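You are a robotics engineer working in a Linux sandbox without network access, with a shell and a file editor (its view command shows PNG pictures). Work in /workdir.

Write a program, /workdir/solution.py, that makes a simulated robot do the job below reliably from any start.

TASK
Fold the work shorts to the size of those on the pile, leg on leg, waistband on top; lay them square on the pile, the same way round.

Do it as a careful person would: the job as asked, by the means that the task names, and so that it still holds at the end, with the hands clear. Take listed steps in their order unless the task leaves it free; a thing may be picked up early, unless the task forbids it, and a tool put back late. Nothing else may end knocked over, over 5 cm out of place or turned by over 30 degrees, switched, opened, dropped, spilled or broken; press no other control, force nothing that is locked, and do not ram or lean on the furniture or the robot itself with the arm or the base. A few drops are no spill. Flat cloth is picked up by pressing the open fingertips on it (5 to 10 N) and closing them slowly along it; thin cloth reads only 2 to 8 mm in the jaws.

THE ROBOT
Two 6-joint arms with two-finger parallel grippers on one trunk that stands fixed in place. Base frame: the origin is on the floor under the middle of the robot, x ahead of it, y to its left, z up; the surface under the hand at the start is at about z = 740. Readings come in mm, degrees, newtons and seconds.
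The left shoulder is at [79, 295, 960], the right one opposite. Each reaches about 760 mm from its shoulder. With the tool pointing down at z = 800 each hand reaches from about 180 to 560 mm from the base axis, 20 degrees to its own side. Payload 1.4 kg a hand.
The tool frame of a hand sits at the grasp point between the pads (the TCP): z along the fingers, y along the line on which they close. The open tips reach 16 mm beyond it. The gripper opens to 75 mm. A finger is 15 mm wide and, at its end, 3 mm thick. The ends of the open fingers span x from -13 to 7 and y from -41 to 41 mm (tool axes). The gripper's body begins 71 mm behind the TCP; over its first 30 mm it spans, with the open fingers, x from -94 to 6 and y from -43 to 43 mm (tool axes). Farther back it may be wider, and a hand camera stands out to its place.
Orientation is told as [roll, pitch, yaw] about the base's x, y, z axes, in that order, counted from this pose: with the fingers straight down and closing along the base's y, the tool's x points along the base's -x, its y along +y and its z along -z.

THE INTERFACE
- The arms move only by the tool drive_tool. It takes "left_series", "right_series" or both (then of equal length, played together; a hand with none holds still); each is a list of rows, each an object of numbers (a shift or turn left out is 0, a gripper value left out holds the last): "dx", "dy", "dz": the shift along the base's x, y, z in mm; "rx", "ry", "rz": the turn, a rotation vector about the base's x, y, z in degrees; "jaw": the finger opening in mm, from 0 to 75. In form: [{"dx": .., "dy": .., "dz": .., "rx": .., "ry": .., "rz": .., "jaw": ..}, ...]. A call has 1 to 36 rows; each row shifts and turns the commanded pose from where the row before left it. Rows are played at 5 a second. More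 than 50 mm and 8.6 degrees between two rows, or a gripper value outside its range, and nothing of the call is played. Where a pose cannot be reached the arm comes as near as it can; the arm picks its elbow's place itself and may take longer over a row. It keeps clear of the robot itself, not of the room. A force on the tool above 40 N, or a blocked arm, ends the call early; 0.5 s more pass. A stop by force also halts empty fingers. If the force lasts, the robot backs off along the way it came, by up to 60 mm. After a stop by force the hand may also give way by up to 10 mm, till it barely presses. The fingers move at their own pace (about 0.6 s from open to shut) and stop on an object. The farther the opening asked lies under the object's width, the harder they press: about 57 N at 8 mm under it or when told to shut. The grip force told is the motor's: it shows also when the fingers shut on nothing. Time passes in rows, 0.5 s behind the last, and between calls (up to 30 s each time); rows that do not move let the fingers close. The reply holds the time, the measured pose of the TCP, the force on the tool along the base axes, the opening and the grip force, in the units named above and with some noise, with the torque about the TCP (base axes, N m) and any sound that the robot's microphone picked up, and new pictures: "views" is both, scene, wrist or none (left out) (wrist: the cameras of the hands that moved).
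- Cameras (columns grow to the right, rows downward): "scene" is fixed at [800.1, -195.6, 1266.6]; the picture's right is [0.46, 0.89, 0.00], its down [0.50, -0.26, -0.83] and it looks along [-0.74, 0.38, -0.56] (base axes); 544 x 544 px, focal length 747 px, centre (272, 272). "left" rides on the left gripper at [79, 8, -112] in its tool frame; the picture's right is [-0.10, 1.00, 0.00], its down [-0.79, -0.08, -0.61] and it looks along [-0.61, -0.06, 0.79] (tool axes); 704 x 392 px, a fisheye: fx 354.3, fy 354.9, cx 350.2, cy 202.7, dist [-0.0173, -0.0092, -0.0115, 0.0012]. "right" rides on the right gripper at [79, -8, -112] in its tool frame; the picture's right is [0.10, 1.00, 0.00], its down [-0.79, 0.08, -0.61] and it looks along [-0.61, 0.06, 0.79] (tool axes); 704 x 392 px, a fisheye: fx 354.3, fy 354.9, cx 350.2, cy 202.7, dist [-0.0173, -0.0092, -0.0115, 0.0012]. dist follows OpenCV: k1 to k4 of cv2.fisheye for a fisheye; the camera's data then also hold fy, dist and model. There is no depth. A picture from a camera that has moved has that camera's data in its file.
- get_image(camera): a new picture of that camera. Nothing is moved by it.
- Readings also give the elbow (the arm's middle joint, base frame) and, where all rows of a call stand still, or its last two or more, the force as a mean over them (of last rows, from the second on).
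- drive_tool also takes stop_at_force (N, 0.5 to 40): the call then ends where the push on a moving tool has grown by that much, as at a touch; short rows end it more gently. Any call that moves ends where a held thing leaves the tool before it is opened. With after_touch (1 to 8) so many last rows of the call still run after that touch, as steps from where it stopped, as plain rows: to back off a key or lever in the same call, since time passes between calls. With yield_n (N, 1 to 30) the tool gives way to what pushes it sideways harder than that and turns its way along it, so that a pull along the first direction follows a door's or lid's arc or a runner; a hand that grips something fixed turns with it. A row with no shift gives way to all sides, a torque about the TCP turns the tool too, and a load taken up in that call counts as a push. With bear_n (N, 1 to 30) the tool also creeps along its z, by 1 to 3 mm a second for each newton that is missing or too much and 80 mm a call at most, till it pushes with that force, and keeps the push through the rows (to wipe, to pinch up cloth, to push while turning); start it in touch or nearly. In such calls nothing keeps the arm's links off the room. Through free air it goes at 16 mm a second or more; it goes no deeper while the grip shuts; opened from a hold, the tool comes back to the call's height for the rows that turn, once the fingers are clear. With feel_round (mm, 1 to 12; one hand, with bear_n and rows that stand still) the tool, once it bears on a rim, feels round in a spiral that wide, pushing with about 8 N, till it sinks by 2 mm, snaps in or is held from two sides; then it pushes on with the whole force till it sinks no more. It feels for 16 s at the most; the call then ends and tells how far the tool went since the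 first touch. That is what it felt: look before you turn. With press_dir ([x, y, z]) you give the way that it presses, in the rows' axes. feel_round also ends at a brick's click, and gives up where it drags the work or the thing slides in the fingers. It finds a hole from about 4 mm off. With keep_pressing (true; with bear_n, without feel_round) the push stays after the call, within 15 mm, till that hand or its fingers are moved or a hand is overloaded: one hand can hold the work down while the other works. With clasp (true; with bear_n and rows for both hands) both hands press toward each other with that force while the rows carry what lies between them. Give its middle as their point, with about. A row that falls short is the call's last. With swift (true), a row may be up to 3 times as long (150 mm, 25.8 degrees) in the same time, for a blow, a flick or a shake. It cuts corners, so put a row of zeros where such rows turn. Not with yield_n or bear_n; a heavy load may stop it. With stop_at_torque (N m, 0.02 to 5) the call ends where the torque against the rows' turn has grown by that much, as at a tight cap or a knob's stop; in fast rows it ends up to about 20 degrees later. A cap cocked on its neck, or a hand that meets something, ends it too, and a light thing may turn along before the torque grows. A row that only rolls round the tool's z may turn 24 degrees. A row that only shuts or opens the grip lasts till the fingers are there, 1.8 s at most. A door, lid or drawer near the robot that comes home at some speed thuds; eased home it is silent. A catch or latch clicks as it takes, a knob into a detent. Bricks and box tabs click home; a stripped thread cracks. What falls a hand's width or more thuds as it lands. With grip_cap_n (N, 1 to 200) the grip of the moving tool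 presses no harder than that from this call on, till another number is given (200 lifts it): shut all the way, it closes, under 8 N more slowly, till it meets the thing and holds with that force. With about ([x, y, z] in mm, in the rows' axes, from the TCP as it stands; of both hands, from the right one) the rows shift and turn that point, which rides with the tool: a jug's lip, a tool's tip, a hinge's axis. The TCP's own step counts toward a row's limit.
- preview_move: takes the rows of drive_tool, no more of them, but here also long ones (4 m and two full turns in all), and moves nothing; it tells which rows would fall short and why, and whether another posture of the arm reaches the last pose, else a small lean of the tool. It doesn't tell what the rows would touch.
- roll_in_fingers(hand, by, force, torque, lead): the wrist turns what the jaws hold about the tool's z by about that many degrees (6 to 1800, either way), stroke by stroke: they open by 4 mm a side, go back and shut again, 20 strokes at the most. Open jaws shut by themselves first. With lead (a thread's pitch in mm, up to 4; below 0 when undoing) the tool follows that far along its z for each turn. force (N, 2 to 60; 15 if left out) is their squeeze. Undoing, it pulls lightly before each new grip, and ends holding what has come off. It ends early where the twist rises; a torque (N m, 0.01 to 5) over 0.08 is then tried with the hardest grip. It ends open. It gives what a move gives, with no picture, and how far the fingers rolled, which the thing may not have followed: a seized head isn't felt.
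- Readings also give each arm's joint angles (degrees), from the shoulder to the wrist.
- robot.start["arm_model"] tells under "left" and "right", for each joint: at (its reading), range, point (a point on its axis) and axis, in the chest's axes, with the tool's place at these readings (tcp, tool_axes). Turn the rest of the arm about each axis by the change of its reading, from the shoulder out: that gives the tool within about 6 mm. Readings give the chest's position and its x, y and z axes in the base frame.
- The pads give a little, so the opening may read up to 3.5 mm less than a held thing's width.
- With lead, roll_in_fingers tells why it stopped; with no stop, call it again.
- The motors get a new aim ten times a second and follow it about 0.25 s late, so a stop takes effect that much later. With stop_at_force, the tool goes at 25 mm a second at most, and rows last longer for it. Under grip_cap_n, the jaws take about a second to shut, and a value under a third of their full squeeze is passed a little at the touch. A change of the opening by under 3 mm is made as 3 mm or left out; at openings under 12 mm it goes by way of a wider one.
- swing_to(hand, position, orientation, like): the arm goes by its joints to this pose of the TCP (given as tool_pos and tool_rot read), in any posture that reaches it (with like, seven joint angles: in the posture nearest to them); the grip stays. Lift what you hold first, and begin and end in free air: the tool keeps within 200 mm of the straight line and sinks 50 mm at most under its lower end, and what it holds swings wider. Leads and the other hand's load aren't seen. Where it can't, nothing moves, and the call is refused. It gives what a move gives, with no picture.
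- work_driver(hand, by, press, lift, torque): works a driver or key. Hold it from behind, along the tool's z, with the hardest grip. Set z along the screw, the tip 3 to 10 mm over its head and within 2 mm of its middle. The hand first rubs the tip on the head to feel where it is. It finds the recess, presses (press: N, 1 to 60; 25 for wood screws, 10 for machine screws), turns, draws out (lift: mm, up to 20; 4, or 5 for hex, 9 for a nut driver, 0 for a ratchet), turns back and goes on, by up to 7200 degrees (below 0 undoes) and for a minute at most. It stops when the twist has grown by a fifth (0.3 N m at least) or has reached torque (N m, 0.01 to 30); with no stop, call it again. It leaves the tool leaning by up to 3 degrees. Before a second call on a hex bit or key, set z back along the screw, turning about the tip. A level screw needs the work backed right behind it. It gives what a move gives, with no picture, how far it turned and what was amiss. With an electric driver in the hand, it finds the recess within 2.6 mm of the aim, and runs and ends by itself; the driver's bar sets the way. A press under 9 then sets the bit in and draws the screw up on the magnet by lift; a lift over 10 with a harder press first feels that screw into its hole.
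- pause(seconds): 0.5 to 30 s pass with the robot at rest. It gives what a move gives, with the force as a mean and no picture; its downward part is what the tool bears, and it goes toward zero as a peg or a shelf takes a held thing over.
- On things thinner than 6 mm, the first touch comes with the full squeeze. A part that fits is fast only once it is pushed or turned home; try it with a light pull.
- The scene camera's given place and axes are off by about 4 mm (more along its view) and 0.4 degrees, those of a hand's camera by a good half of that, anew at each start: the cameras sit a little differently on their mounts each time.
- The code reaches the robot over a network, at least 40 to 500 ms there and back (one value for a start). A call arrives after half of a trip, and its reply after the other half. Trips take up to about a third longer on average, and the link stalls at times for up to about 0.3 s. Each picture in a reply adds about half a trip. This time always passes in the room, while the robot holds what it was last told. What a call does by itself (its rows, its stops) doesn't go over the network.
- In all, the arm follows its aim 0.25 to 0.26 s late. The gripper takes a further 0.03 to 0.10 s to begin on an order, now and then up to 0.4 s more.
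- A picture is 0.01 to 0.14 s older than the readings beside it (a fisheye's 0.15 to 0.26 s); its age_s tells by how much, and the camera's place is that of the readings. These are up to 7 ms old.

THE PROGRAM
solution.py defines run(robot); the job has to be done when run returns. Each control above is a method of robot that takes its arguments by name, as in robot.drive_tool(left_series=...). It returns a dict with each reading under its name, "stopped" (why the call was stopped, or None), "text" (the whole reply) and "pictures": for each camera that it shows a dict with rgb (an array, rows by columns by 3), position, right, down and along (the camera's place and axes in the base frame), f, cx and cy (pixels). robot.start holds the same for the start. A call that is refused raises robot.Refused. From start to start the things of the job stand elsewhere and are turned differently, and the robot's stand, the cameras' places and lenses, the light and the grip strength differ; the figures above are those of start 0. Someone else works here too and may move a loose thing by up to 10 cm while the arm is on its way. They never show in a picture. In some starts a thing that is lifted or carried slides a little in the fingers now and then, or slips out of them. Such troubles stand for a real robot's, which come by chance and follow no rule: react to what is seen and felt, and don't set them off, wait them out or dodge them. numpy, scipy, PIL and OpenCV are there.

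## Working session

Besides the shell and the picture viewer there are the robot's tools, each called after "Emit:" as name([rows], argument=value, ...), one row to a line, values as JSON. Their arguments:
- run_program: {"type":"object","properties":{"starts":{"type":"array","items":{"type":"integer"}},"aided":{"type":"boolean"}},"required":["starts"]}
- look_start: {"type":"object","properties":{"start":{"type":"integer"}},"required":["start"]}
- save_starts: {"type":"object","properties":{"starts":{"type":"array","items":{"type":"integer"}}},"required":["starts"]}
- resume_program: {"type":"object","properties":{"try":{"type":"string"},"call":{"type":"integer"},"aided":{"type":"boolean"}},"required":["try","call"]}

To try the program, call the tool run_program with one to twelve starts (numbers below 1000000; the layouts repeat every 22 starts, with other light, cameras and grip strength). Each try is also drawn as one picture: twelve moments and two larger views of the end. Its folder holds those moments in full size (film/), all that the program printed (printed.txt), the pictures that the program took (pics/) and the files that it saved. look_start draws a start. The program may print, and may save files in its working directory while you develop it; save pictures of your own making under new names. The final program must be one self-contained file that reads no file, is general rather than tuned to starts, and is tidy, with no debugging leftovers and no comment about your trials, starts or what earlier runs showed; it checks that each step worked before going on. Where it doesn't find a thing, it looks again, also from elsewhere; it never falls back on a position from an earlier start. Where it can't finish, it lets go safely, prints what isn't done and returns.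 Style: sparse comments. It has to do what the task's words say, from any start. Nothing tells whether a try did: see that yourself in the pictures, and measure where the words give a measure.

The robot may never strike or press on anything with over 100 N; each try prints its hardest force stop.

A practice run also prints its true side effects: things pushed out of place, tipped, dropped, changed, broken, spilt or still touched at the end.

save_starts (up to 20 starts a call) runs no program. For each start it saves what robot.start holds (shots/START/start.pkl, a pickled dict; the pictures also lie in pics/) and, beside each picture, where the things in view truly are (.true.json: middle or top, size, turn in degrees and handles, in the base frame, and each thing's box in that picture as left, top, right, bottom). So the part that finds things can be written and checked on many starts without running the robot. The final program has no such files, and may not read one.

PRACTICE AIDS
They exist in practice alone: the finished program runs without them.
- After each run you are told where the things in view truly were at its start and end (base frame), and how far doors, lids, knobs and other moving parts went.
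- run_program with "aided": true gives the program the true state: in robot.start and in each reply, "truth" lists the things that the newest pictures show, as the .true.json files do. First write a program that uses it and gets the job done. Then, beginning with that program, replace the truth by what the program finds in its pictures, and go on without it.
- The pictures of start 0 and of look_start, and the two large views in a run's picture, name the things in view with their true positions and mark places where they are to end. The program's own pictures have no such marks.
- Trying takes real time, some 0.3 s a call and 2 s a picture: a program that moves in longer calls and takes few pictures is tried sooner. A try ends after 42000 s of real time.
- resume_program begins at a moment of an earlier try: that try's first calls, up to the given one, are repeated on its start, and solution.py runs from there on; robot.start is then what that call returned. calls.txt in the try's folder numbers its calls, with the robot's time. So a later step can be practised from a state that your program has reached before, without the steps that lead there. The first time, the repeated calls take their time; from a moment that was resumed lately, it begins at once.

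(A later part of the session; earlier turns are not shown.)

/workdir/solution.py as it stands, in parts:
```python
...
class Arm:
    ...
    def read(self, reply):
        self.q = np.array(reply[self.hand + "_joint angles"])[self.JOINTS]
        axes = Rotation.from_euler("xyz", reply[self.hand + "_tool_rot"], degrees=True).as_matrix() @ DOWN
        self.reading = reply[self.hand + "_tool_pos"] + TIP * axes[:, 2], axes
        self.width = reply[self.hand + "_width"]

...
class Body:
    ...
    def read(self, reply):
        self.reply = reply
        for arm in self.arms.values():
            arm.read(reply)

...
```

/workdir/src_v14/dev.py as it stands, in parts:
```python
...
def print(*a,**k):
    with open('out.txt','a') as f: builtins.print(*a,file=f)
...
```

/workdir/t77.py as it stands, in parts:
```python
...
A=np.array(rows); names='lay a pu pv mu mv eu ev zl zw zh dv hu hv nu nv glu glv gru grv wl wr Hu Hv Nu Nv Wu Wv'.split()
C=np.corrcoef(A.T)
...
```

```bash
cd /workdir && cat >> t77.py <<'EOF'
B=A[A[:,0]!=12]; C=np.corrcoef(B.T)
print('--- without 12')
for i,n in enumerate(names): print(n,'mean %.1f sd %.1f'%(B[:,i].mean(),B[:,i].std()),'corr dv %.2f ev %.2f'%(C[i,11],C[i,7]))
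EOF
python3 t77.py | sed -n '/--- without/,$p'; for k in 043_start364 043_start355 042_start345; do echo == $k; awk '/^>> pinch/{n++; buf=""} {buf=buf"\n"$0} /^GRIP/{last=buf} END{print last}' runs/$k/out.txt | cut -c1-170; done
```

```text
--- without 12
lay mean 9.3 sd 6.4 corr dv -0.00 ev 0.02
a mean -1.1 sd 1.0 corr dv 0.31 ev 0.30
pu mean 222.1 sd 9.3 corr dv 0.35 ev 0.40
pv mean -318.4 sd 8.7 corr dv 0.38 ev 0.48
mu mean 262.5 sd 33.7 corr dv 0.10 ev -0.03
mv mean -307.4 sd 9.3 corr dv 0.47 ev 0.45
eu mean 211.6 sd 11.1 corr dv 0.63 ev 0.66
ev mean -307.2 sd 9.0 corr dv 0.91 ev 1.00
zl mean 236.6 sd 12.2 corr dv 0.33 ev 0.30
zw mean 244.4 sd 4.9 corr dv -0.38 ev -0.32
zh mean 193.3 sd 7.6 corr dv 0.15 ev 0.29
dv mean -121.0 sd 10.4 corr dv 1.00 ev 0.91
hu mean 201.7 sd 11.8 corr dv 0.29 ev 0.54
hv mean -310.7 sd 13.8 corr dv 0.22 ev 0.50
nu mean 267.9 sd 13.0 corr dv 0.35 ev 0.06
nv mean -8.9 sd 14.9 corr dv -0.48 ev -0.19
glu mean 219.1 sd 3.2 corr dv -0.00 ev 0.04
glv mean -33.1 sd 2.0 corr dv 0.39 ev 0.48
gru mean 215.2 sd 3.0 corr dv 0.38 ev 0.41
grv mean -239.2 sd 2.0 corr dv 0.20 ev 0.21
wl mean 7.4 sd 0.9 corr dv -0.14 ev -0.19
wr mean 7.7 sd 1.1 corr dv 0.22 ev 0.04
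Hu mean 5.4 sd 3.8 corr dv -0.03 ev -0.11
Hv mean -310.7 sd 5.2 corr dv 0.21 ev 0.39
Nu mean 466.8 sd 3.4 corr dv 0.08 ev 0.03
Nv mean -2.7 sd 4.9 corr dv 0.04 ev 0.07
Wu mean 475.3 sd 2.7 corr dv 0.08 ev -0.08
Wv mean -183.5 sd 2.2 corr dv -0.22 ev -0.05
== 043_start364

>> pinch
#63 t 193.7 real 2457 rows 2 gap 78 
    l [371.2 191.  760.2] err[-4.3 -1.  -1.8][ 0.2  1.3 -0.2] F[-0.6, -0.1, 2.5] w75.1 g0.1
    r [440.2   2.1 763.5] err[-2.8 -1.2  1.5][-0.6  0.6  0.1] F[0.4, 0.3, 0.7] w75.1 g0.1
   T [[275, -137, 744], [298, -132, 759], [658, 134, 761], [659, 150, 745]] neck [579 311 755] top 780.0 open 0.47
#64 t 194.7 real 2476 rows 1 gap 76 
    l [379.1 192.2 761.6] err[ 3.7  0.2 -0.4][ 0.1 -0.9  0.3] F[0.5, 0.2, 3.3] w75.1 g0.0
    r [443.7   4.4 759.2] err[ 0.8  1.1 -2.8][ 0.  -0.4 -0.1] F[0.6, 0.0, 1.9] w75.1 g0.1
   T [[275, -137, 744], [298, -132, 759], [658, 134, 761], [659, 150, 745]] neck [579 311 755] top 780.0 open 0.47
#65 t 196.2 real 2516 rows 4 gap 73 
    l [379.3 189.9 751.6] err[ 3.9 -2.1  7.6][-1.2 -0.9  0.1] F[-2.7, 1.7, 9.3] w75.1 g0.1
    r [438.1   0.5 741.1] err[-4.8 -2.8 -2.9][-0.8  0.8 -0.1] F[0.4, 0.4, 3.3] w75.1 g0.2
   T [[275, -137, 744], [298, -132, 760], [659, 134, 761], [660, 150, 745]] neck [579 311 755] top 781.0 open 0.47
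#66 t 197.6 real 2555 rows 3 gap 72 
    l [378.7 191.4 749.1] err[ 3.2 -0.6  5.1][-0.9 -0.8  0.2] F[-1.2, 0.8, 16.6] w74.7 g0.0
    r [435.   -0.1 737. ] err[-7.9 -3.4 -7. ][-0.9  1.4 -0.1] F[3.4, 1.6, 12.5] w75.1 g0.1
   T [[275, -137, 744], [298, -132, 760], [659, 134, 761], [660, 150, 745]] neck [579 311 755] top 781.0 open 0.47
#67 t 205.7 real 2822 rows 5 gap 69 
    l [384.  191.5 749.5] err[ 8.6 -0.5  5.5][-0.8 -2.4  0. ] F[-0.3, 0.3, 15.0] w8.5 g50.5
    r [433.   -1.2 736.3] err[-9.9 -4.5 -7.7][-1.1  1.7 -0. ] F[-0.7, -1.0, 12.4] w6.3 g29.4
   T [[284, -128, 747], [308, -126, 757], [641, 112, 764], [648, 139, 746]] neck [573 292 765] top 793.0 open 0.43
#68 t 207.2 real 2879 rows 4 gap 66 
    l [389.5 189.3 778.6] err[ 5.4 -2.2 -0.9][-1.  -0.5 -0.2] F[-0.7, -0.1, -2.6] w7.8 g47.6
    r [432.3  -0.1 768.7] err[-0.6  1.1  2.4][ 0.1 -0.4 -0. ] F[4.1, 3.3, -1.5] w6.3 g28.5
   T [[286, -124, 746], [310, -123, 755], [640, 109, 757], [647, 137, 746]] neck [573 289 766] top 815.0 open 0.42
GRIP {'left': ([384.0, 192.0, 749.0], [-69.0, 46.0, 0.0], 7.8), 'right': ([433.0, -1.0, 736.0], [-69.0, -0.0, 0.0], 6.3)}
== 043_start355

>> pinch
#46 t 147.3 real 1858 rows 2 gap 101 
    l [372.5 200.1 761.1] err[-6.6  0.1 -0.9][0.4 1.4 0.2] F[0.5, 1.2, 2.0] w74.9 g0.2
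    r [439.1  -3.9 760.1] err[-4.6 -3.5 -1.8][-0.6  0.8 -0.1] F[0.1, -0.7, 1.0] w74.6 g0.0
   T [[266, -136, 741], [271, -141, 756], [676, 140, 758], [665, 135, 745]] neck [604 307 745] top 764.0 open 0.5
#47 t 148.3 real 1879 rows 1 gap 100 
    l [379.8 200.5 761.7] err[ 0.7  0.5 -0.2][ 0.1 -0.6 -0. ] F[-3.0, -0.6, 2.3] w74.9 g0.0
    r [444.7  -0.6 759.2] err[ 1.  -0.2 -2.8][-0.1 -0.1 -0.1] F[-5.9, -4.4, 0.9] w74.6 g0.0
   T [[266, -136, 741], [271, -141, 756], [676, 140, 758], [665, 135, 745]] neck [604 307 745] top 764.0 open 0.5
#48 t 149.7 real 1913 rows 3 gap 101 
    l [376.9 199.8 747.2] err[-2.3 -0.2  3.2][-0.5 -0.3 -0.2] F[0.1, 0.3, 7.1] w74.9 g0.1
    r [442.1  -1.2 745.5] err[-1.6 -0.9  1.5][-0.2  0.1  0. ] F[-0.9, -1.6, 4.9] w74.6 g0.0
   T [[266, -135, 742], [272, -141, 758], [675, 140, 759], [664, 135, 745]] neck [604 308 745] top 763.0 open 0.5
#49 t 151.1 real 1962 rows 3 gap 102 
    l [375.8 199.6 745.6] err[-3.4 -0.4  1.6][-0.7 -0.1 -0.2] F[-0.2, 0.7, 14.3] w74.9 g0.0
    r [441.9  -2.1 743. ] err[-1.8 -1.8 -1. ][-0.5  0.1  0. ] F[-1.6, -1.3, 11.7] w74.6 g0.1
   T [[266, -135, 742], [272, -141, 758], [675, 140, 759], [664, 135, 745]] neck [604 307 745] top 763.0 open 0.5
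#50 t 155.1 real 2116 rows 5 gap 93 
    l [377.7 197.8 745.9] err[-1.5 -2.2  1.9][-1.3 -0.7 -0.4] F[-1.2, 0.6, 11.7] w8.8 g54.4
    r [446.9   1.8 743.2] err[ 3.2  2.2 -0.8][ 0.2 -1.1 -0.1] F[-0.6, -0.9, 11.8] w8.5 g40.3
   T [[280, -127, 744], [298, -113, 779], [649, 136, 762], [643, 134, 746]] neck [573 305 748] top 779.0 open 0.44
#51 t 156.8 real 2180 rows 4 gap 88 
    l [378.7 195.6 776.7] err[ 1.1 -2.3  0.8][-0.7 -0.4 -0.3] F[-0.3, 0.6, -2.7] w8.5 g52.4
    r [447.7   4.1 773.2] err[ 0.8  2.3 -0. ][ 0.  -0.4  0. ] F[-0.3, -0.5, -2.3] w8.2 g38.5
   T [[282, -125, 744], [301, -120, 771], [643, 138, 761], [636, 136, 745]] neck [565 306 747] top 802.0 open 0.44
GRIP {'left': ([378.0, 198.0, 746.0], [-71.0, 46.0, 0.0], 8.5), 'right': ([447.0, 2.0, 743.0], [-71.0, -0.0, 0.0], 8.2)}
== 042_start345

>> pinch
#46 t 137.4 real 1633 rows 2 gap 107 
    l [374.4 190.7 760.3] err[-5.3  0.5 -1.7][0.5 1.3 0.2] F[0.2, 1.2, 2.0] w74.9 g0.1
    r [451.9  -7.8 760.6] err[-3.4 -1.3 -1.4][-0.8  0.6 -0. ] F[-0.3, -0.5, 0.7] w74.9 g0.0
   T [[268, -127, 741], [289, -159, 742], [681, 138, 754], [664, 150, 742]] neck [597 311 752] top 765.0 open 0.52
#47 t 138.2 real 1648 rows 1 gap 106 
    l [380.8 190.  761.8] err[ 1.1 -0.2 -0.2][ 0.1 -0.7  0.1] F[0.5, 0.5, 3.1] w74.9 g0.0
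    r [453.9  -5.8 757. ] err[-1.4  0.7 -5. ][-0.1 -0.1  0.2] F[5.7, 3.9, -1.1] w74.9 g0.0
   T [[268, -127, 741], [289, -159, 742], [681, 138, 754], [664, 150, 741]] neck [597 311 752] top 765.0 open 0.52
#48 t 139.8 real 1691 rows 4 gap 107 
    l [377.9 189.7 746.3] err[-1.8 -0.5  2.3][-0.2 -0.2 -0.2] F[-0.6, 1.0, 7.9] w74.9 g0.1
    r [452.9  -6.4 745. ] err[-2.4  0.1  1. ][-0.2  0.1  0.3] F[-1.3, -1.6, 3.9] w74.9 g0.1
   T [[268, -127, 741], [289, -159, 742], [681, 137, 754], [664, 150, 741]] neck [597 311 752] top 764.0 open 0.52
#49 t 141.0 real 1736 rows 3 gap 108 
    l [377.3 190.3 744.6] err[-2.4  0.1  0.5][ 0.  -0.1 -0.1] F[0.6, 1.3, 13.4] w74.9 g0.1
    r [453.   -8.1 742.8] err[-2.3 -1.6 -1.2][-0.5  0.2  0.3] F[0.1, -1.1, 11.2] w74.9 g0.1
   T [[268, -127, 741], [289, -159, 742], [681, 137, 754], [664, 150, 741]] neck [597 311 752] top 764.0 open 0.52
#50 t 144.1 real 1848 rows 5 gap 101 stopped in row 3 (right hand): the held thing left the tool; the commanded pose is now the measured one
    l [382.  188.5 746.9] err[ 2.3 -1.7  2.9][-0.7 -1.4 -0.3] F[-0.1, 0.9, 4.2] w28.1 g0.8
    r [452.5  -3.7 745.2] err[-2.9  2.8  1.2][0.5 0.5 0.3] F[-0.5, -0.7, 3.1] w28.1 g1.6
   T [[289, -125, 741], [316, -154, 746], [667, 122, 755], [652, 137, 742]] neck [585 300 752] top 776.0 open 0.48
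#51 t 145.4 real 1895 rows 3 gap 103 
    l [381.4 190.3 745.1] err[-0.6  1.7 -1.8][0.4 0.3 0.3] F[0.0, -1.0, 6.0] w28.4 g0.5
    r [452.1  -4.6 744.2] err[-0.4 -1.  -1. ][-0.3  0.1  0. ] F[-0.8, 0.2, 7.8] w28.4 g1.3
   T [[289, -125, 741], [316, -155, 746], [667, 123, 755], [652, 138, 742]] neck [585 300 752] top 776.0 open 0.48
#52 t 147.0 real 1964 rows 2 gap 99 
    l [382.9 188.8 746.7] err[ 1.   0.3 -0.2][ 0.1 -0.2 -0. ] F[-0.2, 0.5, 9.4] w8.3 g52.5
    r [454.7  -3.4 743.4] err[ 2.2  0.2 -1.8][-0.  -0.5 -0.1] F[-2.5, -1.1, 8.2] w7.9 g46.1
   T [[289, -121, 742], [321, -141, 772], [660, 124, 756], [645, 139, 742]] neck [574 300 752] top 786.0 open 0.46
#53 t 148.2 real 2014 rows 3 gap 95 
    l [386.2 188.2 775.8] err[ 3.1 -0.8 -1. ][-0.3 -0.6 -0.2] F[-1.1, 0.6, -2.0] w6.5 g43.3
    r [455.7  -3.1 768.7] err[ 1.3 -0.  -4.7][-0.  -0.3 -0.3] F[0.1, -1.1, -2.4] w7.6 g44.3
   T [[287, -113, 742], [319, -141, 758], [656, 126, 755], [641, 141, 742]] neck [567 300 752] top 809.0 open 0.45
GRIP {'left': ([383.0, 189.0, 747.0], [-68.0, 46.0, 0.0], 6.5), 'right': ([455.0, -3.0, 743.0], [-68.0, -0.0, 0.0], 7.6)}
```

```bash
cd /workdir && cmp solution.py solution_046.py && echo same && wc solution.py && ls runs | tail -20 && python3 -c "import ast;ast.parse(open('solution.py').read());print('parses')" && grep -n "open(\|imwrite\|pickle\|truth\|np.save\|np.load" solution.py; cat fin.sh
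```

```text
same
 1209  7015 60410 solution.py
045_start405
045_start406
045_start407
045_start408
045_start417
045_start430
046_start440
046_start441
046_start446
046_start447
046_start453
046_start454
046_start455
046_start456
046_start457
046_start458
046_start459
046_start460
047_start441
048_start441
parses
910:        self.find_open(shots)
912:    def find_open(self, shots=()):
1047:        self.find_open()
1063:        self.find_open()
cat src/[a-e]_*.py > solution.py; python3 -m pyflakes solution.py 2>/dev/null; wc -l solution.py; date
```

```bash
cd /workdir && ls src && wc src/* && cat relv.py && cat ends3.py
```

```text
a_head.py
b_arm.py
c_vision.py
d_shape.py
dev.py
e_job.py
   67   206  1716 src/a_head.py
  317  2051 17103 src/b_arm.py
  203  1237 10216 src/c_vision.py
  150   874  7396 src/d_shape.py
   67   223  3806 src/dev.py
  472  2647 23979 src/e_job.py
 1276  7238 64216 total
import numpy as np,sys,re
PILES={1:(464,-594,-81),10:(422,-550,-102),17:(410,-508,-93),20:(405,-562,-92),3:(446,-542,-95),4:(412,-527,-80),14:(426,-531,-88),0:(331,-448,-99),2:(338,-514,-86),5:(372,-531,-76),6:(320,-429,-90),7:(433,-532,-96),8:(372,-511,-86),9:(437,-601,-93),11:(457,-582,-79),12:(361,-455,-94),13:(429,-529,-85),15:(315,-536,-96),16:(318,-520,-86),18:(374,-576,-91),19:(350,-551,-106),21:(396,-558,-82)}
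def loc(k,p):
    x,y,a=PILES[k%22]; a=np.radians(a+90); R=np.array([[np.cos(a),-np.sin(a)],[np.sin(a),np.cos(a)]])
    return (np.array(p)[...,:2]-[x,y])@R-[-139,158]
if __name__=='__main__':
  for l in sys.stdin:
    v=[float(x) for x in re.findall(r'-?\d+\.?\d*',l)]
    if not v: continue
    k=int(v[0]); p=np.reshape(v[1:],(-1,3)); print(k,k%22,np.c_[loc(k,p),p[:,2]].round().astype(int).tolist())
import sys
from multiprocessing import Pool
exec(open('t70.py').read().split("if __name__")[0])
from relv import PILES
def one(d):
    k=int(d.split('start')[1]); job,S,get=replay(d)
    ns=sorted({int(f.split('/')[-1][:3]) for f in glob.glob(d+'/pics/*_right.png')})[-2:]
    shots=[s for s in get(*ns) if s.arm is job.arms['right']]
    x,y,a=PILES[k%22]; Q=Frame(Frame([x,y],a+90).world([-139,158]),a+90)
    L=np.dstack(np.meshgrid(np.arange(340,-60,-1.),np.arange(60,-380,-1.),indexing='ij')); G=Q.world(L)
    h=780; acc=np.zeros(G.shape[:2]+(3,)); tot=np.zeros(G.shape[:2])
    for s in shots:
        clear=cv2.morphologyEx((s.cloth|s.wood).astype(np.uint8),cv2.MORPH_CLOSE,np.ones((11,11)))
        clear=cv2.erode(cv2.morphologyEx(clear,cv2.MORPH_OPEN,np.ones((9,9))),np.ones((5,5)))
        rise=s.place[2]-h; far=((G-s.place[:2])**2).sum(2)+rise**2
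        w=s.from_above(clear,G,h)*(rise**2/far)**14
        acc+=w[...,None]*s.from_above(s.rgb,G,h); tot+=w
    im=np.clip(1.25*acc/np.maximum(tot,1e-300)[...,None],0,255).astype(np.uint8)[...,::-1].copy()
    cv2.rectangle(im,(60,340-278),(60+317,340),(0,255,0),1); cv2.rectangle(im,(45,340-293),(75+317,355),(0,0,255),1)
    cv2.putText(im,f'{k} ({k%22})',(5,20),0,.6,(255,255,255),2)
    return im
if __name__=='__main__':
    ims=Pool(4).map(one,sys.argv[1:])
    while len(ims)%4: ims.append(0*ims[0])
    cv2.imwrite('tmp/a.png',np.vstack([np.hstack(ims[i:i+4]) for i in range(0,len(ims),4)]))
```

```bash
cd /workdir && cat src/a_head.py src/e_job.py
```

```text
"""Folds the work shorts leg on leg, then across, and lays them on the pile."""
from contextlib import suppress
from itertools import islice

import cv2
import numpy as np
from scipy import ndimage
from scipy.optimize import least_squares, minimize
from scipy.spatial import cKDTree
from scipy.spatial.transform import Rotation

HANDS = ("left", "right")
TABLE = 740.0
TIP = 16.0
OPEN = 75.0
DOWN = np.diag([-1.0, 1.0, -1.0])
UP = np.array([0.0, 0.0, 1.0])


class Trouble(Exception):
    """The job cannot go on."""


class Again(Trouble):
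    """A step came to nothing and left the hands empty; it may be begun anew."""


def turn(vector):
    return cv2.Rodrigues(np.radians(np.asarray(vector, float)))[0]


def turn_vector(matrix):
    return np.degrees(Rotation.from_matrix(matrix).as_rotvec())


def aim(yaw=0.0, lean=0.0, roll=0.0):
    """Tool axes: fingers leaning out toward yaw; the tips stay level unless rolled."""
    angles = np.stack(np.broadcast_arrays(yaw, roll, np.negative(lean)), axis=-1)
    return Rotation.from_euler("ZXY", angles, degrees=True).as_matrix() @ DOWN


def angles_of(axes):
    yaw, roll, back = Rotation.from_matrix(axes @ DOWN).as_euler("ZXY", True)
    return np.array([yaw, -back, roll])


def spin(angle):
    return turn([0, 0, angle])[:2, :2]


def heading(vector):
    return np.degrees(np.arctan2(vector[1], vector[0]))


def wrap(angle):
    return (angle + 180) % 360 - 180


def from_beam(points):
    """Distance from the beam that carries the arms."""
    return np.linalg.norm(np.maximum(np.abs(points - [0, 0, 829]) - [160, 440, 39], 0), axis=-1)


def raised(poses, rise):
    return {hand: (place + rise * UP, axes) for hand, (place, axes) in poses.items()}


def across(body, line, span, rise, roll=35):
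    """Poses of both hands on the cross fold, the left one at the line's origin."""
    return body.pair_like((line.at(0, 0, rise), line.yaw - 90, 46, roll),
                          (line.at(0, -span, rise), line.yaw - 90, 0, roll), width=35, costs=(1.5, 1.5, 0.3))


class Landing:
    """How the shorts, hanging by their cross fold, come to lie on the pile.

    They are laid partly on the pile along a line that the left arm can follow, and swung square
    about the left hand. The right hand, which they follow like a cart, then steers them home
    while the left camera watches.
    """

    RUN, LOW, REACH = 280.0, 27.0, 762.0
    AXLE = np.array([0.62, -0.285])

    def __init__(self, body, pile, home, span, lengths):
        self.body, self.frame, self.home, self.span = body, pile.frame, np.array(home), span
        self.top = pile.height + 11 - TABLE
        self.drawbar = self.AXLE * [pile.length, pile.width] - self.home
        self.corners = [[pile.length - 7, -3], [0, 0], [0, -pile.width], [lengths[1], -pile.width]] - self.home
        for _, *choice in sorted(self.choices(), key=lambda choice: choice[0])[:20]:
            with suppress(Trouble):
                self.plan(*choice, *lengths)
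                return
        raise Trouble("the pile is out of reach")

    def choices(self):
        """Ways within the arms' length: cost, end of the laying line, its turn after the swing, start of the draw."""
        left, right = (self.body.arms[hand].base for hand in HANDS)
        for draw in range(90, 271, 15):
            for aside in range(-20, draw // 2, 5):
                start = self.home + spin(heading(self.drawbar)) @ [draw, aside]
                for slew in range(0, 60, 2):
                    # The cloth trails the hands, so they swing a little past square.
                    past = -min(slew / 8, 3.5)
                    line = Frame(self.frame.world(start + spin(past) @ [0, self.span]), self.frame.yaw + slew)
                    ends = line.world([[0, 0], [self.RUN, 0], [self.RUN, -self.span]])
                    spare = self.REACH - np.linalg.norm(ends - [left, left, right], axis=1)
                    if spare.min() > 0:
                        strain = max(slew - 30, 0) + 0.3 * max(17 - spare[0], 0) + max(270 - line.origin[0], 0)
                        detour = 5 * (self.trailed(0, start, self.home) * (110 / draw) ** 1.3) ** 2
                        yield slew + draw / 8 + strain + detour, line, self.frame.yaw + past, start
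                        break

    def plan(self, line, swung, start, waist, legs):
        profile = [(self.RUN, waist - 2), (self.RUN, waist - 42), (250, waist - 72), (210, legs - 44), (165, legs - 66),
                   (120, legs - 94), (70, 80), (30, 45), (0, self.LOW)]
        self.laying = [across(self.body, Frame(line.world([run, 0]), line.yaw), self.span, self.top + rise)
                       for run, rise in profile]
        self.squaring = [across(self.body, Frame(line.origin, yaw), self.span, self.top + self.LOW)
                         for yaw in np.linspace(line.yaw, swung, 5)[1:]]
        self.start = start
        self.drawn_to(self.home)

    def drawn_to(self, point):
        arm, place = self.body.arms["right"], self.frame.at(*point, self.top + self.LOW)
        return {"right": arm.pose_like(place, self.frame.yaw - 90, 0, 35, width=35, costs=(1, 1, 0.5))}

    def lookout(self):
        """A pose in which the left camera looks down along the centre seam."""
        arm = self.body.arms["left"]
        out = self.frame.world([230, -100]) - arm.base
        place = np.r_[arm.base + out * min(685 / np.linalg.norm(out), 1), TABLE + 345]
        return {"left": arm.pose_like(place, heading(out) + 122, -24, -60)}

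    def trailed(self, skew, *points):
        """How far askew the shorts lie once the hand has passed these points."""
        axle = points[0] + spin(skew) @ self.drawbar
        for point in np.linspace(points[:-1], points[1:], 11, axis=1).reshape(-1, 2):
            axle = point + (axle - point) * np.linalg.norm(self.drawbar) / np.linalg.norm(axle - point)
        return heading(axle - points[-1]) - heading(self.drawbar)

    def skew_seen(self, shots, hand, skew):
        """Corrects the reckoned skew by the waistband's free corner, which droops where it overhangs the pile."""
        diagonal = spin(skew) @ self.corners[0]
        overhang = np.maximum(hand + diagonal - self.home - self.corners[0], 0)
        blue, seen = cloth_map(shots, TABLE + max(self.top + 14 - overhang @ overhang / 100, 9))
        rim = self.frame.local(border(blue > 0, seen & (blue <= 0))) - hand
        rim = rim[np.linalg.norm(rim - diagonal, axis=1) < 70]
        if len(rim) < 40:
            return skew
        out = rim @ diagonal / np.linalg.norm(diagonal)
        return skew + 0.75 * (heading(rim[out > out.max() - 8].mean(axis=0)) - heading(diagonal))

    def way_home(self, hand, skew):
        """Turning point and end of the way on which the corners of the shorts come nearest to the pile's."""
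        along, side = spin(heading(self.drawbar)).T
        remaining = max((hand - self.home) @ along, 0)

        def way(x):
            end = self.home + x[1] * side
            return (hand + end) / 2 + x[0] * remaining * side, end

        def misses(x):
            via, end = way(x)
            corners = Frame(end - self.home, self.trailed(skew, hand, via, end)).world(self.corners)
            return np.r_[(corners - self.corners).ravel(), 8 * x[0]]

        limits = np.array([0.5, 14])
        return way(least_squares(misses, limits / 10, bounds=(-limits, limits), x_scale=limits).x)


class Job:
    SURVEY = [((520, 200, 935), -20, 20), ((300, 450, 960), -5, -8), ((310, 230, 960), -95, 0)]
    HEM_GRIP, WAIST_GRIP, HOVER = 62.0, 33.0, 45.0
    HOME = np.array([35.0, -20.0])

    def __init__(self, robot):
        self.body = Body(robot)
        self.arms, self.eyes = self.body.arms, Eyes(self.body)
        self.left_to_do = "the shorts are neither folded nor on the pile"

    def run(self):
        self.survey()
        self.persist(self.fold_lengthwise, self.find_open)
        self.find_halved()
        self.left_to_do = "the shorts lie leg on leg but are not folded across or on the pile"
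        self.persist(self.fold_across, self.find_halved)
        self.inspect()

    def persist(self, step, find):
        for attempt in range(3):
            try:
                return step(attempt)
            except Again as reason:
                print(f"Once more: {reason}.")
                find()
        step(3)

    # Looking

    def pictures(self):
        return [self.eyes.locate(shot) for shot in self.eyes.shots()]

    def look(self, *stations):
        shots = []
        for station in stations:
            poses = {hand: self.arms[hand].pose_like(*view, width=OPEN) for hand, view in station.items()}
            self.body.swing(poses, jaw=14, views="both", rest=1)
            shots += self.pictures()
        return shots

    def look_over(self, centre, attempt):
        x, y = np.clip(centre, [400, -120], [500, 150]) + np.multiply(attempt, [-15, 0])
        side, z = 200 + 35 * attempt, 975 + 20 * attempt
        return self.look({"left": ((x + 45, y + side, z), -28, 0), "right": ((x + 45, y - side, z), 28, 0)},
                         {"left": ((x - 110, y + side, z), -88, -8), "right": ((x - 110, y - side - 30, z), 88, -8)})

    def look_at_pile(self, attempt=0):
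        x, y = max(self.pile_centre[0], 300) + 20 * attempt, self.pile_centre[1]
        places = [(x, max(y + side, self.arms["right"].wall + 200), 990 + 20 * attempt) for side in (120, -50)]
        shots = self.look(*({"right": (place, -90, -25)} for place in places))
        return [shot for shot in shots if shot.arm is self.arms["right"]]

    def survey(self):
        shots = self.eyes.shots()
        for (x, y, z), yaw, lean in self.SURVEY:
            self.body.swing({"left": ((x, y, z), aim(yaw, lean)), "right": ((x, -y, z), aim(-yaw, lean))},
                            views="both" if y > 400 else "wrist", rest=1)
            shots += self.eyes.shots()
        self.eyes.calibrate(shots)
        self.arms["right"].wall = table_end(shots)
        pieces = patches(*cloth_map(shots))
        if len(pieces) < 2:
            shots = self.look_over((450, 120), 1) + self.look_over((450, -120), 2)
            pieces = patches(*cloth_map(shots))
        if len(pieces) < 2:
            raise Trouble("the shorts and their pile are not both to be seen")
        self.centre, self.pile_centre = (cells.mean(axis=0) for cells, _ in pieces[:2])
        self.shorts = None
        self.find_open(shots)

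    def find_open(self, shots=()):
        for attempt in range(3):
            pieces = patches(*cloth_map(shots or self.look_over(self.centre, attempt)))
            shots = ()
            if not pieces:
                continue
            cells, self.rim = pieces[0]
            self.centre, self.lie = cells.mean(axis=0), Shorts(cells, self.rim)
            if self.lie.flat:
                self.shorts = self.shorts or self.lie
                return
        raise Trouble("the shorts are not seen to lie open and flat")

    def find_halved(self):
        shorts = self.shorts
        seam = np.arange(shorts.crotch, shorts.length)
        outline = np.vstack([shorts.rim[shorts.rim[:, 1] < 0], np.c_[seam, 0 * seam]])
        for attempt in range(3):
            centre = self.half.world(outline.mean(axis=0))
            pieces = patches(*cloth_map(self.look_over(centre, attempt)))
            if not pieces:
                continue
            cells, self.rim = min(pieces, key=lambda piece: np.linalg.norm(piece[0].mean(axis=0) - centre))
            guess = Frame(self.half.origin + cells.mean(axis=0) - centre, self.half.yaw)
            self.half, share = fit_outline(outline, self.rim, guess)
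            if share > 0.7:
                u, v = self.half.local(self.rim).T
                u = np.r_[u[np.abs(v + 110) < 50], [0, shorts.length] * 8]
                self.ends = np.array([np.median(u[np.abs(u - end) < 80]) for end in (0, shorts.length)])
                return
        raise Trouble("the legs do not lie on each other")

    def find_pile(self):
        for attempt in range(3):
            self.pile = Pile(self.shorts, self.look_at_pile(attempt), self.pile_centre)
            self.pile_centre = self.pile.centre
            if self.pile.found:
                return
        raise Trouble("the pile's edges are not to be made out")

    def pile_moved(self):
        """Takes up the pile's new place if the last pictures show it elsewhere."""
        shots = [shot for shot in self.pictures() if shot.arm is self.arms["right"]]
        seen = Pile(self.shorts, shots, self.pile_centre, self.pile)
        corners = [[0, 0], [self.pile.length, -self.pile.width]]
        if not seen.found or np.abs(seen.frame.world(corners) - self.pile.frame.world(corners)).max() < 16:
            return False
        self.pile, self.pile_centre = seen, seen.centre
        return True

    # Gripping

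    def grip_pose(self, hand, place, yaw, lean=0.0, roll=0.0):
        return self.arms[hand].pose_like(place, yaw, lean, roll, width=OPEN, costs=(4, 1, 0), rise=self.HOVER)

    def clear_of(self, poses, aside):
        return {hand: self.arms[hand].pose_like(place + [0, aside if hand == "left" else -aside, 130],
                                                *angles_of(axes) * [1, 0.7, 1], width=OPEN)
                for hand, (place, axes) in poses.items()}

    def approach(self, poses, attempt, others=None):
        """Hovers over the grips and makes sure that the cloth still lies where it was seen."""
        high = self.clear_of(poses, 50)
        self.body.swing({**high, **(others or {})}, jaw=OPEN)
        self.body.swing(raised(poses, self.HOVER), views="both", rest=1)
        blue, seen = cloth_map(self.pictures())
        away = cKDTree(self.rim).query(border(blue > 0, seen & (blue <= 0)))[0]
        away = away[away < 110]
        if len(away) > 150 and np.percentile(away, 45) > 12 + 8 * attempt:
            self.body.swing(high)
            raise Again("the shorts seem to have been moved")

    def pinch(self, poses, width, force):
        """Presses the open fingertips on the cloth, closes them along it and lifts it a little."""
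        body = self.body
        body.move(raised(poses, 18), step=15, jaw=width)
        body.settle(poses)
        body.move(poses, step=6, push=-2 * UP)
        body.press(poses, force)
        if not body.jaws(poses, np.multiply(width, [0.8, 0.6, 0.4, 0, 0]), tries=1):
            body.press(poses, force)
            body.jaws(poses, [0, 0])
        grips = {hand: (self.arms[hand].pose()[0], axes) for hand, (_, axes) in poses.items()}
        body.move(raised(grips, 30), step=10, push=1.5 * UP)
        return grips

    def make_sure(self, hand, least, *pinches):
        """Spreads the pinched cloth out again unless the hand's opening fits the layers that it is to hold."""
        if self.arms[hand].holds(least):
            return
        for grips in pinches:
            self.spread(grips)
        raise Again(f"the {hand} hand missed some of the cloth")

    def spread(self, grips):
        full = {hand: pose for hand, pose in grips.items() if self.arms[hand].holds()}
        if full:
            self.body.move(raised(full, 2), step=8, push=-2 * UP)
            self.body.press(full, 7)
        self.body.jaws(grips, [20, 40, 60, OPEN])
        self.body.move(raised(grips, self.HOVER), step=15, push=0 * UP)
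        self.body.swing(self.clear_of(grips, 90))

    def carry(self, *stages, **options):
        self.body.move(*stages, **options)
        for hand in stages[-1]:
            if not self.arms[hand].holds():
                raise Trouble(f"the cloth slipped from the {hand} hand")

    def drop_ridge(self, grips):
        self.body.move(raised(grips, 14), step=15, push=0 * UP)
        self.body.jaws(grips, [20, 40])
        self.body.move(raised(grips, 70))

    # Leg on leg

    def bring_near(self, attempt):
        """Draws the shorts toward the left arm till it reaches their waistband."""
        frame = self.lie.frame
        waist = frame.world([self.shorts.length - self.WAIST_GRIP, 0]) - self.arms["left"].base
        if np.linalg.norm(waist) < 672:
            return False
        way = spin(90 + np.clip(0.4 * (frame.origin[0] - 190), -20, 40))[:, 0]
        far = min(range(0, 300, 5), key=lambda length: max(np.linalg.norm(waist + length * way), 640))
        along, sideways = way @ spin(frame.yaw)
        u = np.clip(0.45 * self.shorts.length + 250 * along / sideways, 50, self.shorts.length - 50)
        poses = {"left": self.grip_pose("left", frame.at(u, self.lie.half_width(u) - 50, 2), frame.yaw)}
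        self.approach(poses, attempt)
        grips = self.pinch(poses, 60, 10 + 2 * attempt)
        self.make_sure("left", 2.8 if attempt < 2 else 1, grips)
        place = grips["left"][0] + np.r_[far * way, 0]
        grips = {"left": self.arms["left"].pose_like(place, *angles_of(poses["left"][1]), rise=70)}
        self.body.move(raised(grips, 25), step=15)
        self.drop_ridge(grips)
        self.centre = self.centre + far * way
        self.find_open()
        return True

    def left_aside(self):
        return {"left": self.arms["left"].pose_like((520, max(self.centre[1], 0) + 280, 920), -20, 30)}

    def close_legs(self, attempt):
        """Lifting the crotch draws the inseams together, face to face, so that one grip takes both."""
        frame, gap = self.lie.frame, self.lie.between_legs(self.HEM_GRIP)[1]
        if gap < 32:
            return False
        poses = {"right": self.grip_pose("right", frame.at(self.shorts.crotch + 12, 0, 2), frame.yaw)}
        self.approach(poses, attempt, self.left_aside())
        grips = self.pinch(poses, min(gap + 20, OPEN), 8 + 2 * attempt)
        self.body.move(raised(grips, 52), step=10)
        self.drop_ridge(grips)
        self.find_open()
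        return True

    def grip_centre_seam(self, attempt):
        frame, force = self.lie.frame, 8 + 2 * attempt
        middle = self.lie.between_legs(self.HEM_GRIP)[0]
        hem = {"right": self.grip_pose("right", frame.at(self.HEM_GRIP, middle + 2, 2), frame.yaw, roll=1)}
        waist = {"left": self.grip_pose("left", frame.at(self.shorts.length - self.WAIST_GRIP, -3, 2), frame.yaw, 30)}
        self.approach(hem, attempt, self.left_aside())
        hem = self.pinch(hem, 72, force + 1)
        self.make_sure("right", 2.6, hem)

        # The right wrist leans away to let the left arm pass.
        place, (yaw, lean, _) = hem["right"][0] + 22 * UP, angles_of(hem["right"][1])
        passing = [self.arms["left"].joints_for(*raised(waist, rise)["left"]) for rise in (0, self.HOVER)]
        for roll in range(0, 41, 8):
            aside = self.arms["right"].pose_like(place, yaw, lean, roll)
            waiting = self.arms["right"].joints_for(*aside)
            if min(self.body.gap({"left": q, "right": waiting}, 40) for q in passing) > 60:
                break
        self.body.move({"right": aside})
        self.body.swing(raised(waist, self.HOVER))
        waist = self.pinch(waist, OPEN, force)
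        self.make_sure("left", 4 if attempt < 2 else 1, waist, hem)
        return {**waist, **hem}, roll

    def fold_lengthwise(self, attempt):
        """Hangs the shorts by their centre seam and lays them down sideways, one leg on the other."""
        for prepare in (self.bring_near, self.close_legs):
            if prepare(attempt):
                prepare(attempt)
        grips, aside = self.grip_centre_seam(attempt)
        span = np.linalg.norm(grips["left"][0] - grips["right"][0]) - 3
        leans = {hand: angles_of(axes)[1] for hand, (_, axes) in grips.items()}
        hem = self.shorts.half_width(0) - 78
        waist = self.shorts.half_width(self.shorts.length) - 32

        def held(x, y, yaw, hem_rise, waist_rise, rolls=(0, 0)):
            line = Frame([x, y], yaw)
            far = line.at(np.sqrt(span ** 2 - (hem_rise - waist_rise) ** 2), 0, waist_rise)
            return self.body.pair_like((far, yaw - 9, min(leans["left"], 44), rolls[0]),
                                       (line.at(0, 0, hem_rise), yaw, leans["right"], rolls[1]), costs=(1, 1.5, 0.7))

        def laid(share, hem_rise, waist_rise, roll=0):
            return held(*first + share * (last - first), hem_rise, waist_rise, (roll, roll))

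        first, last = np.array([340.0, -270.0, 33.0]), np.array([245.0, 110.0, 26.0])
        x, y, _ = grips["right"][0]
        self.body.move(held(x + 10, y - 30, self.lie.frame.yaw + 6, 130, 110, (0, aside)),
                       held(x + 40, y - 90, 15, hem + 45, waist + 60, (0, aside)),
                       laid(0, hem + 45, waist + 55), rest=2)
        hanging = all(arm.holds() for arm in self.arms.values())
        self.body.move(laid(0.03, hem + 35, waist + 36), laid(0.2, hem + 4, waist + 15), step=20)
        self.body.move(laid(0.42, hem - 32, waist - 2), laid(0.62, hem - 80, waist - 20), step=20)
        self.body.move(laid(0.78, hem - 145, waist - 62, -10), laid(0.91, 52, 50, -20), laid(1, 20, 20, -25),
                       step=20, push=0 * UP)
        self.body.jaws(HANDS, [25, 50])
        self.body.move(laid(1.07, 28, 28, -20), laid(1.1, 100, 100, -10), step=20)
        self.half = Frame(Frame(last[:2], last[2]).world([-self.HEM_GRIP, 60]), last[2] - 5)
        if not hanging:
            print("The shorts slipped from a hand while they hung.")

    # Across, and onto the pile

    def fold_across(self, attempt):
        """Hangs the halved shorts by their cross fold and lays them on the pile, legs first."""
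        self.find_pile()
        half, body = self.half, self.body
        waist = self.pile.length - 14
        legs = self.shorts.length - waist
        fold, inset = self.ends.mean() + (legs - waist) / 2, 30 + 5 * attempt
        outer = inset + 15 - self.shorts.half_width(legs)
        poses = {"left": self.grip_pose("left", half.at(fold, -inset, 4), half.yaw - 90, 46),
                 "right": self.grip_pose("right", half.at(fold - 5, outer, 4), half.yaw - 90)}
        self.approach(poses, attempt)
        grips = self.pinch(poses, OPEN, 9 + 2 * attempt)
        self.make_sure("left", 2.8, grips)
        self.make_sure("right", 4.6 if attempt < 3 else 1, grips)

        place = grips["left"][0][:2]
        span = np.linalg.norm(place - grips["right"][0][:2]) - 1
        self.carry(across(body, Frame(place, half.yaw), span, 150, 5),
                   across(body, Frame(place + [20, -20], half.yaw), span, waist + 30, 20),
                   across(body, Frame(place + [130, -170], half.yaw), span, waist + 30, 20),
                   step=20, views="wrist", rest=1)
        self.pile_moved()
        gathered = max(self.shorts.length - np.ptp(self.ends) - 15, 0)
        home = self.HOME + [0.4 * gathered, half.local(grips["right"][0])[1]]
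        landing = Landing(body, self.pile, home, span, (waist, legs))
        self.carry(landing.laying[0], rest=2)
        self.left_to_do = "the folded shorts do not lie square on the pile"
        body.move(*landing.laying[1:-3], step=20)
        body.move(*landing.laying[-3:], step=20, push=0.4 * UP)
        body.move(*landing.squaring, step=12)
        self.release("left", landing.squaring[-1], [-12, 45, 18], [0, 90, 110])
        self.release("right", self.draw_home(landing), [-35, 0, 22], [-35, 20, 110])

    def draw_home(self, landing):
        """Steers the shorts onto the pile under the left camera; gives the right hand's last pose."""
        arm, frame = self.arms["right"], self.pile.frame
        lookout, hand, skew = landing.lookout(), landing.start, 0.0
        for _ in range(6):
            self.body.swing(lookout, jaw=14, views="wrist", rest=1)
            before, hand = hand, frame.local(arm.pose()[0])
            skew = landing.skew_seen(self.pictures(), hand, landing.trailed(skew, before, hand))
            via, end = landing.way_home(hand, skew)
            if np.linalg.norm(end - hand) < 36:
                break
            self.pull(landing.drawn_to(via))
        self.pull(landing.drawn_to(end))
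        for _ in range(2):
            short = end - frame.local(arm.pose()[0])
            if np.linalg.norm(short) > 4:
                self.carry(landing.drawn_to(frame.local(arm.aimed()[0]) + 0.8 * np.clip(short, -15, 15)))
        return landing.drawn_to(end)

    def pull(self, stage):
        way = stage["right"][0] - self.arms["right"].aimed()[0]
        self.carry(stage, step=12, push=way / max(np.linalg.norm(way), 1) + 0.4 * UP)

    def release(self, hand, poses, *shifts):
        """Opens a hand and draws it off the fold by shifts along the pile's axes."""
        arm, (place, axes) = self.arms[hand], poses[hand]
        self.body.jaws([hand], [20, 35])
        places = place + np.array(shifts) @ turn([0, 0, self.pile.frame.yaw]).T
        stages = [{hand: arm.pose_like(spot, *angles_of(axes), width=35, costs=(1, 1, 0.5))} for spot in places]
        self.body.move(*stages, step=20, push=0 * UP)

    def inspect(self):
        self.body.swing({"left": self.arms["left"].pose_like((400, 150, 960), -30, 10)})
        shots = self.look_at_pile()
        self.body.swing({"right": self.arms["right"].pose_like((330, -200, 990), 0, 0)})
        overhang = self.pile.overhang(shots)
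        if overhang is None:
            raise Trouble("the pile is not to be seen")
        if overhang.max() > 25:
            raise Trouble(f"they reach {overhang.max():.0f} mm beyond its edge")


def run(robot):
    job = Job(robot)
    try:
        job.run()
        print("The shorts are folded and lie on the pile.")
    except (Trouble, robot.Refused) as trouble:
        print(f"Not done: {job.left_to_do} ({trouble}).")
        job.body.let_go()
```

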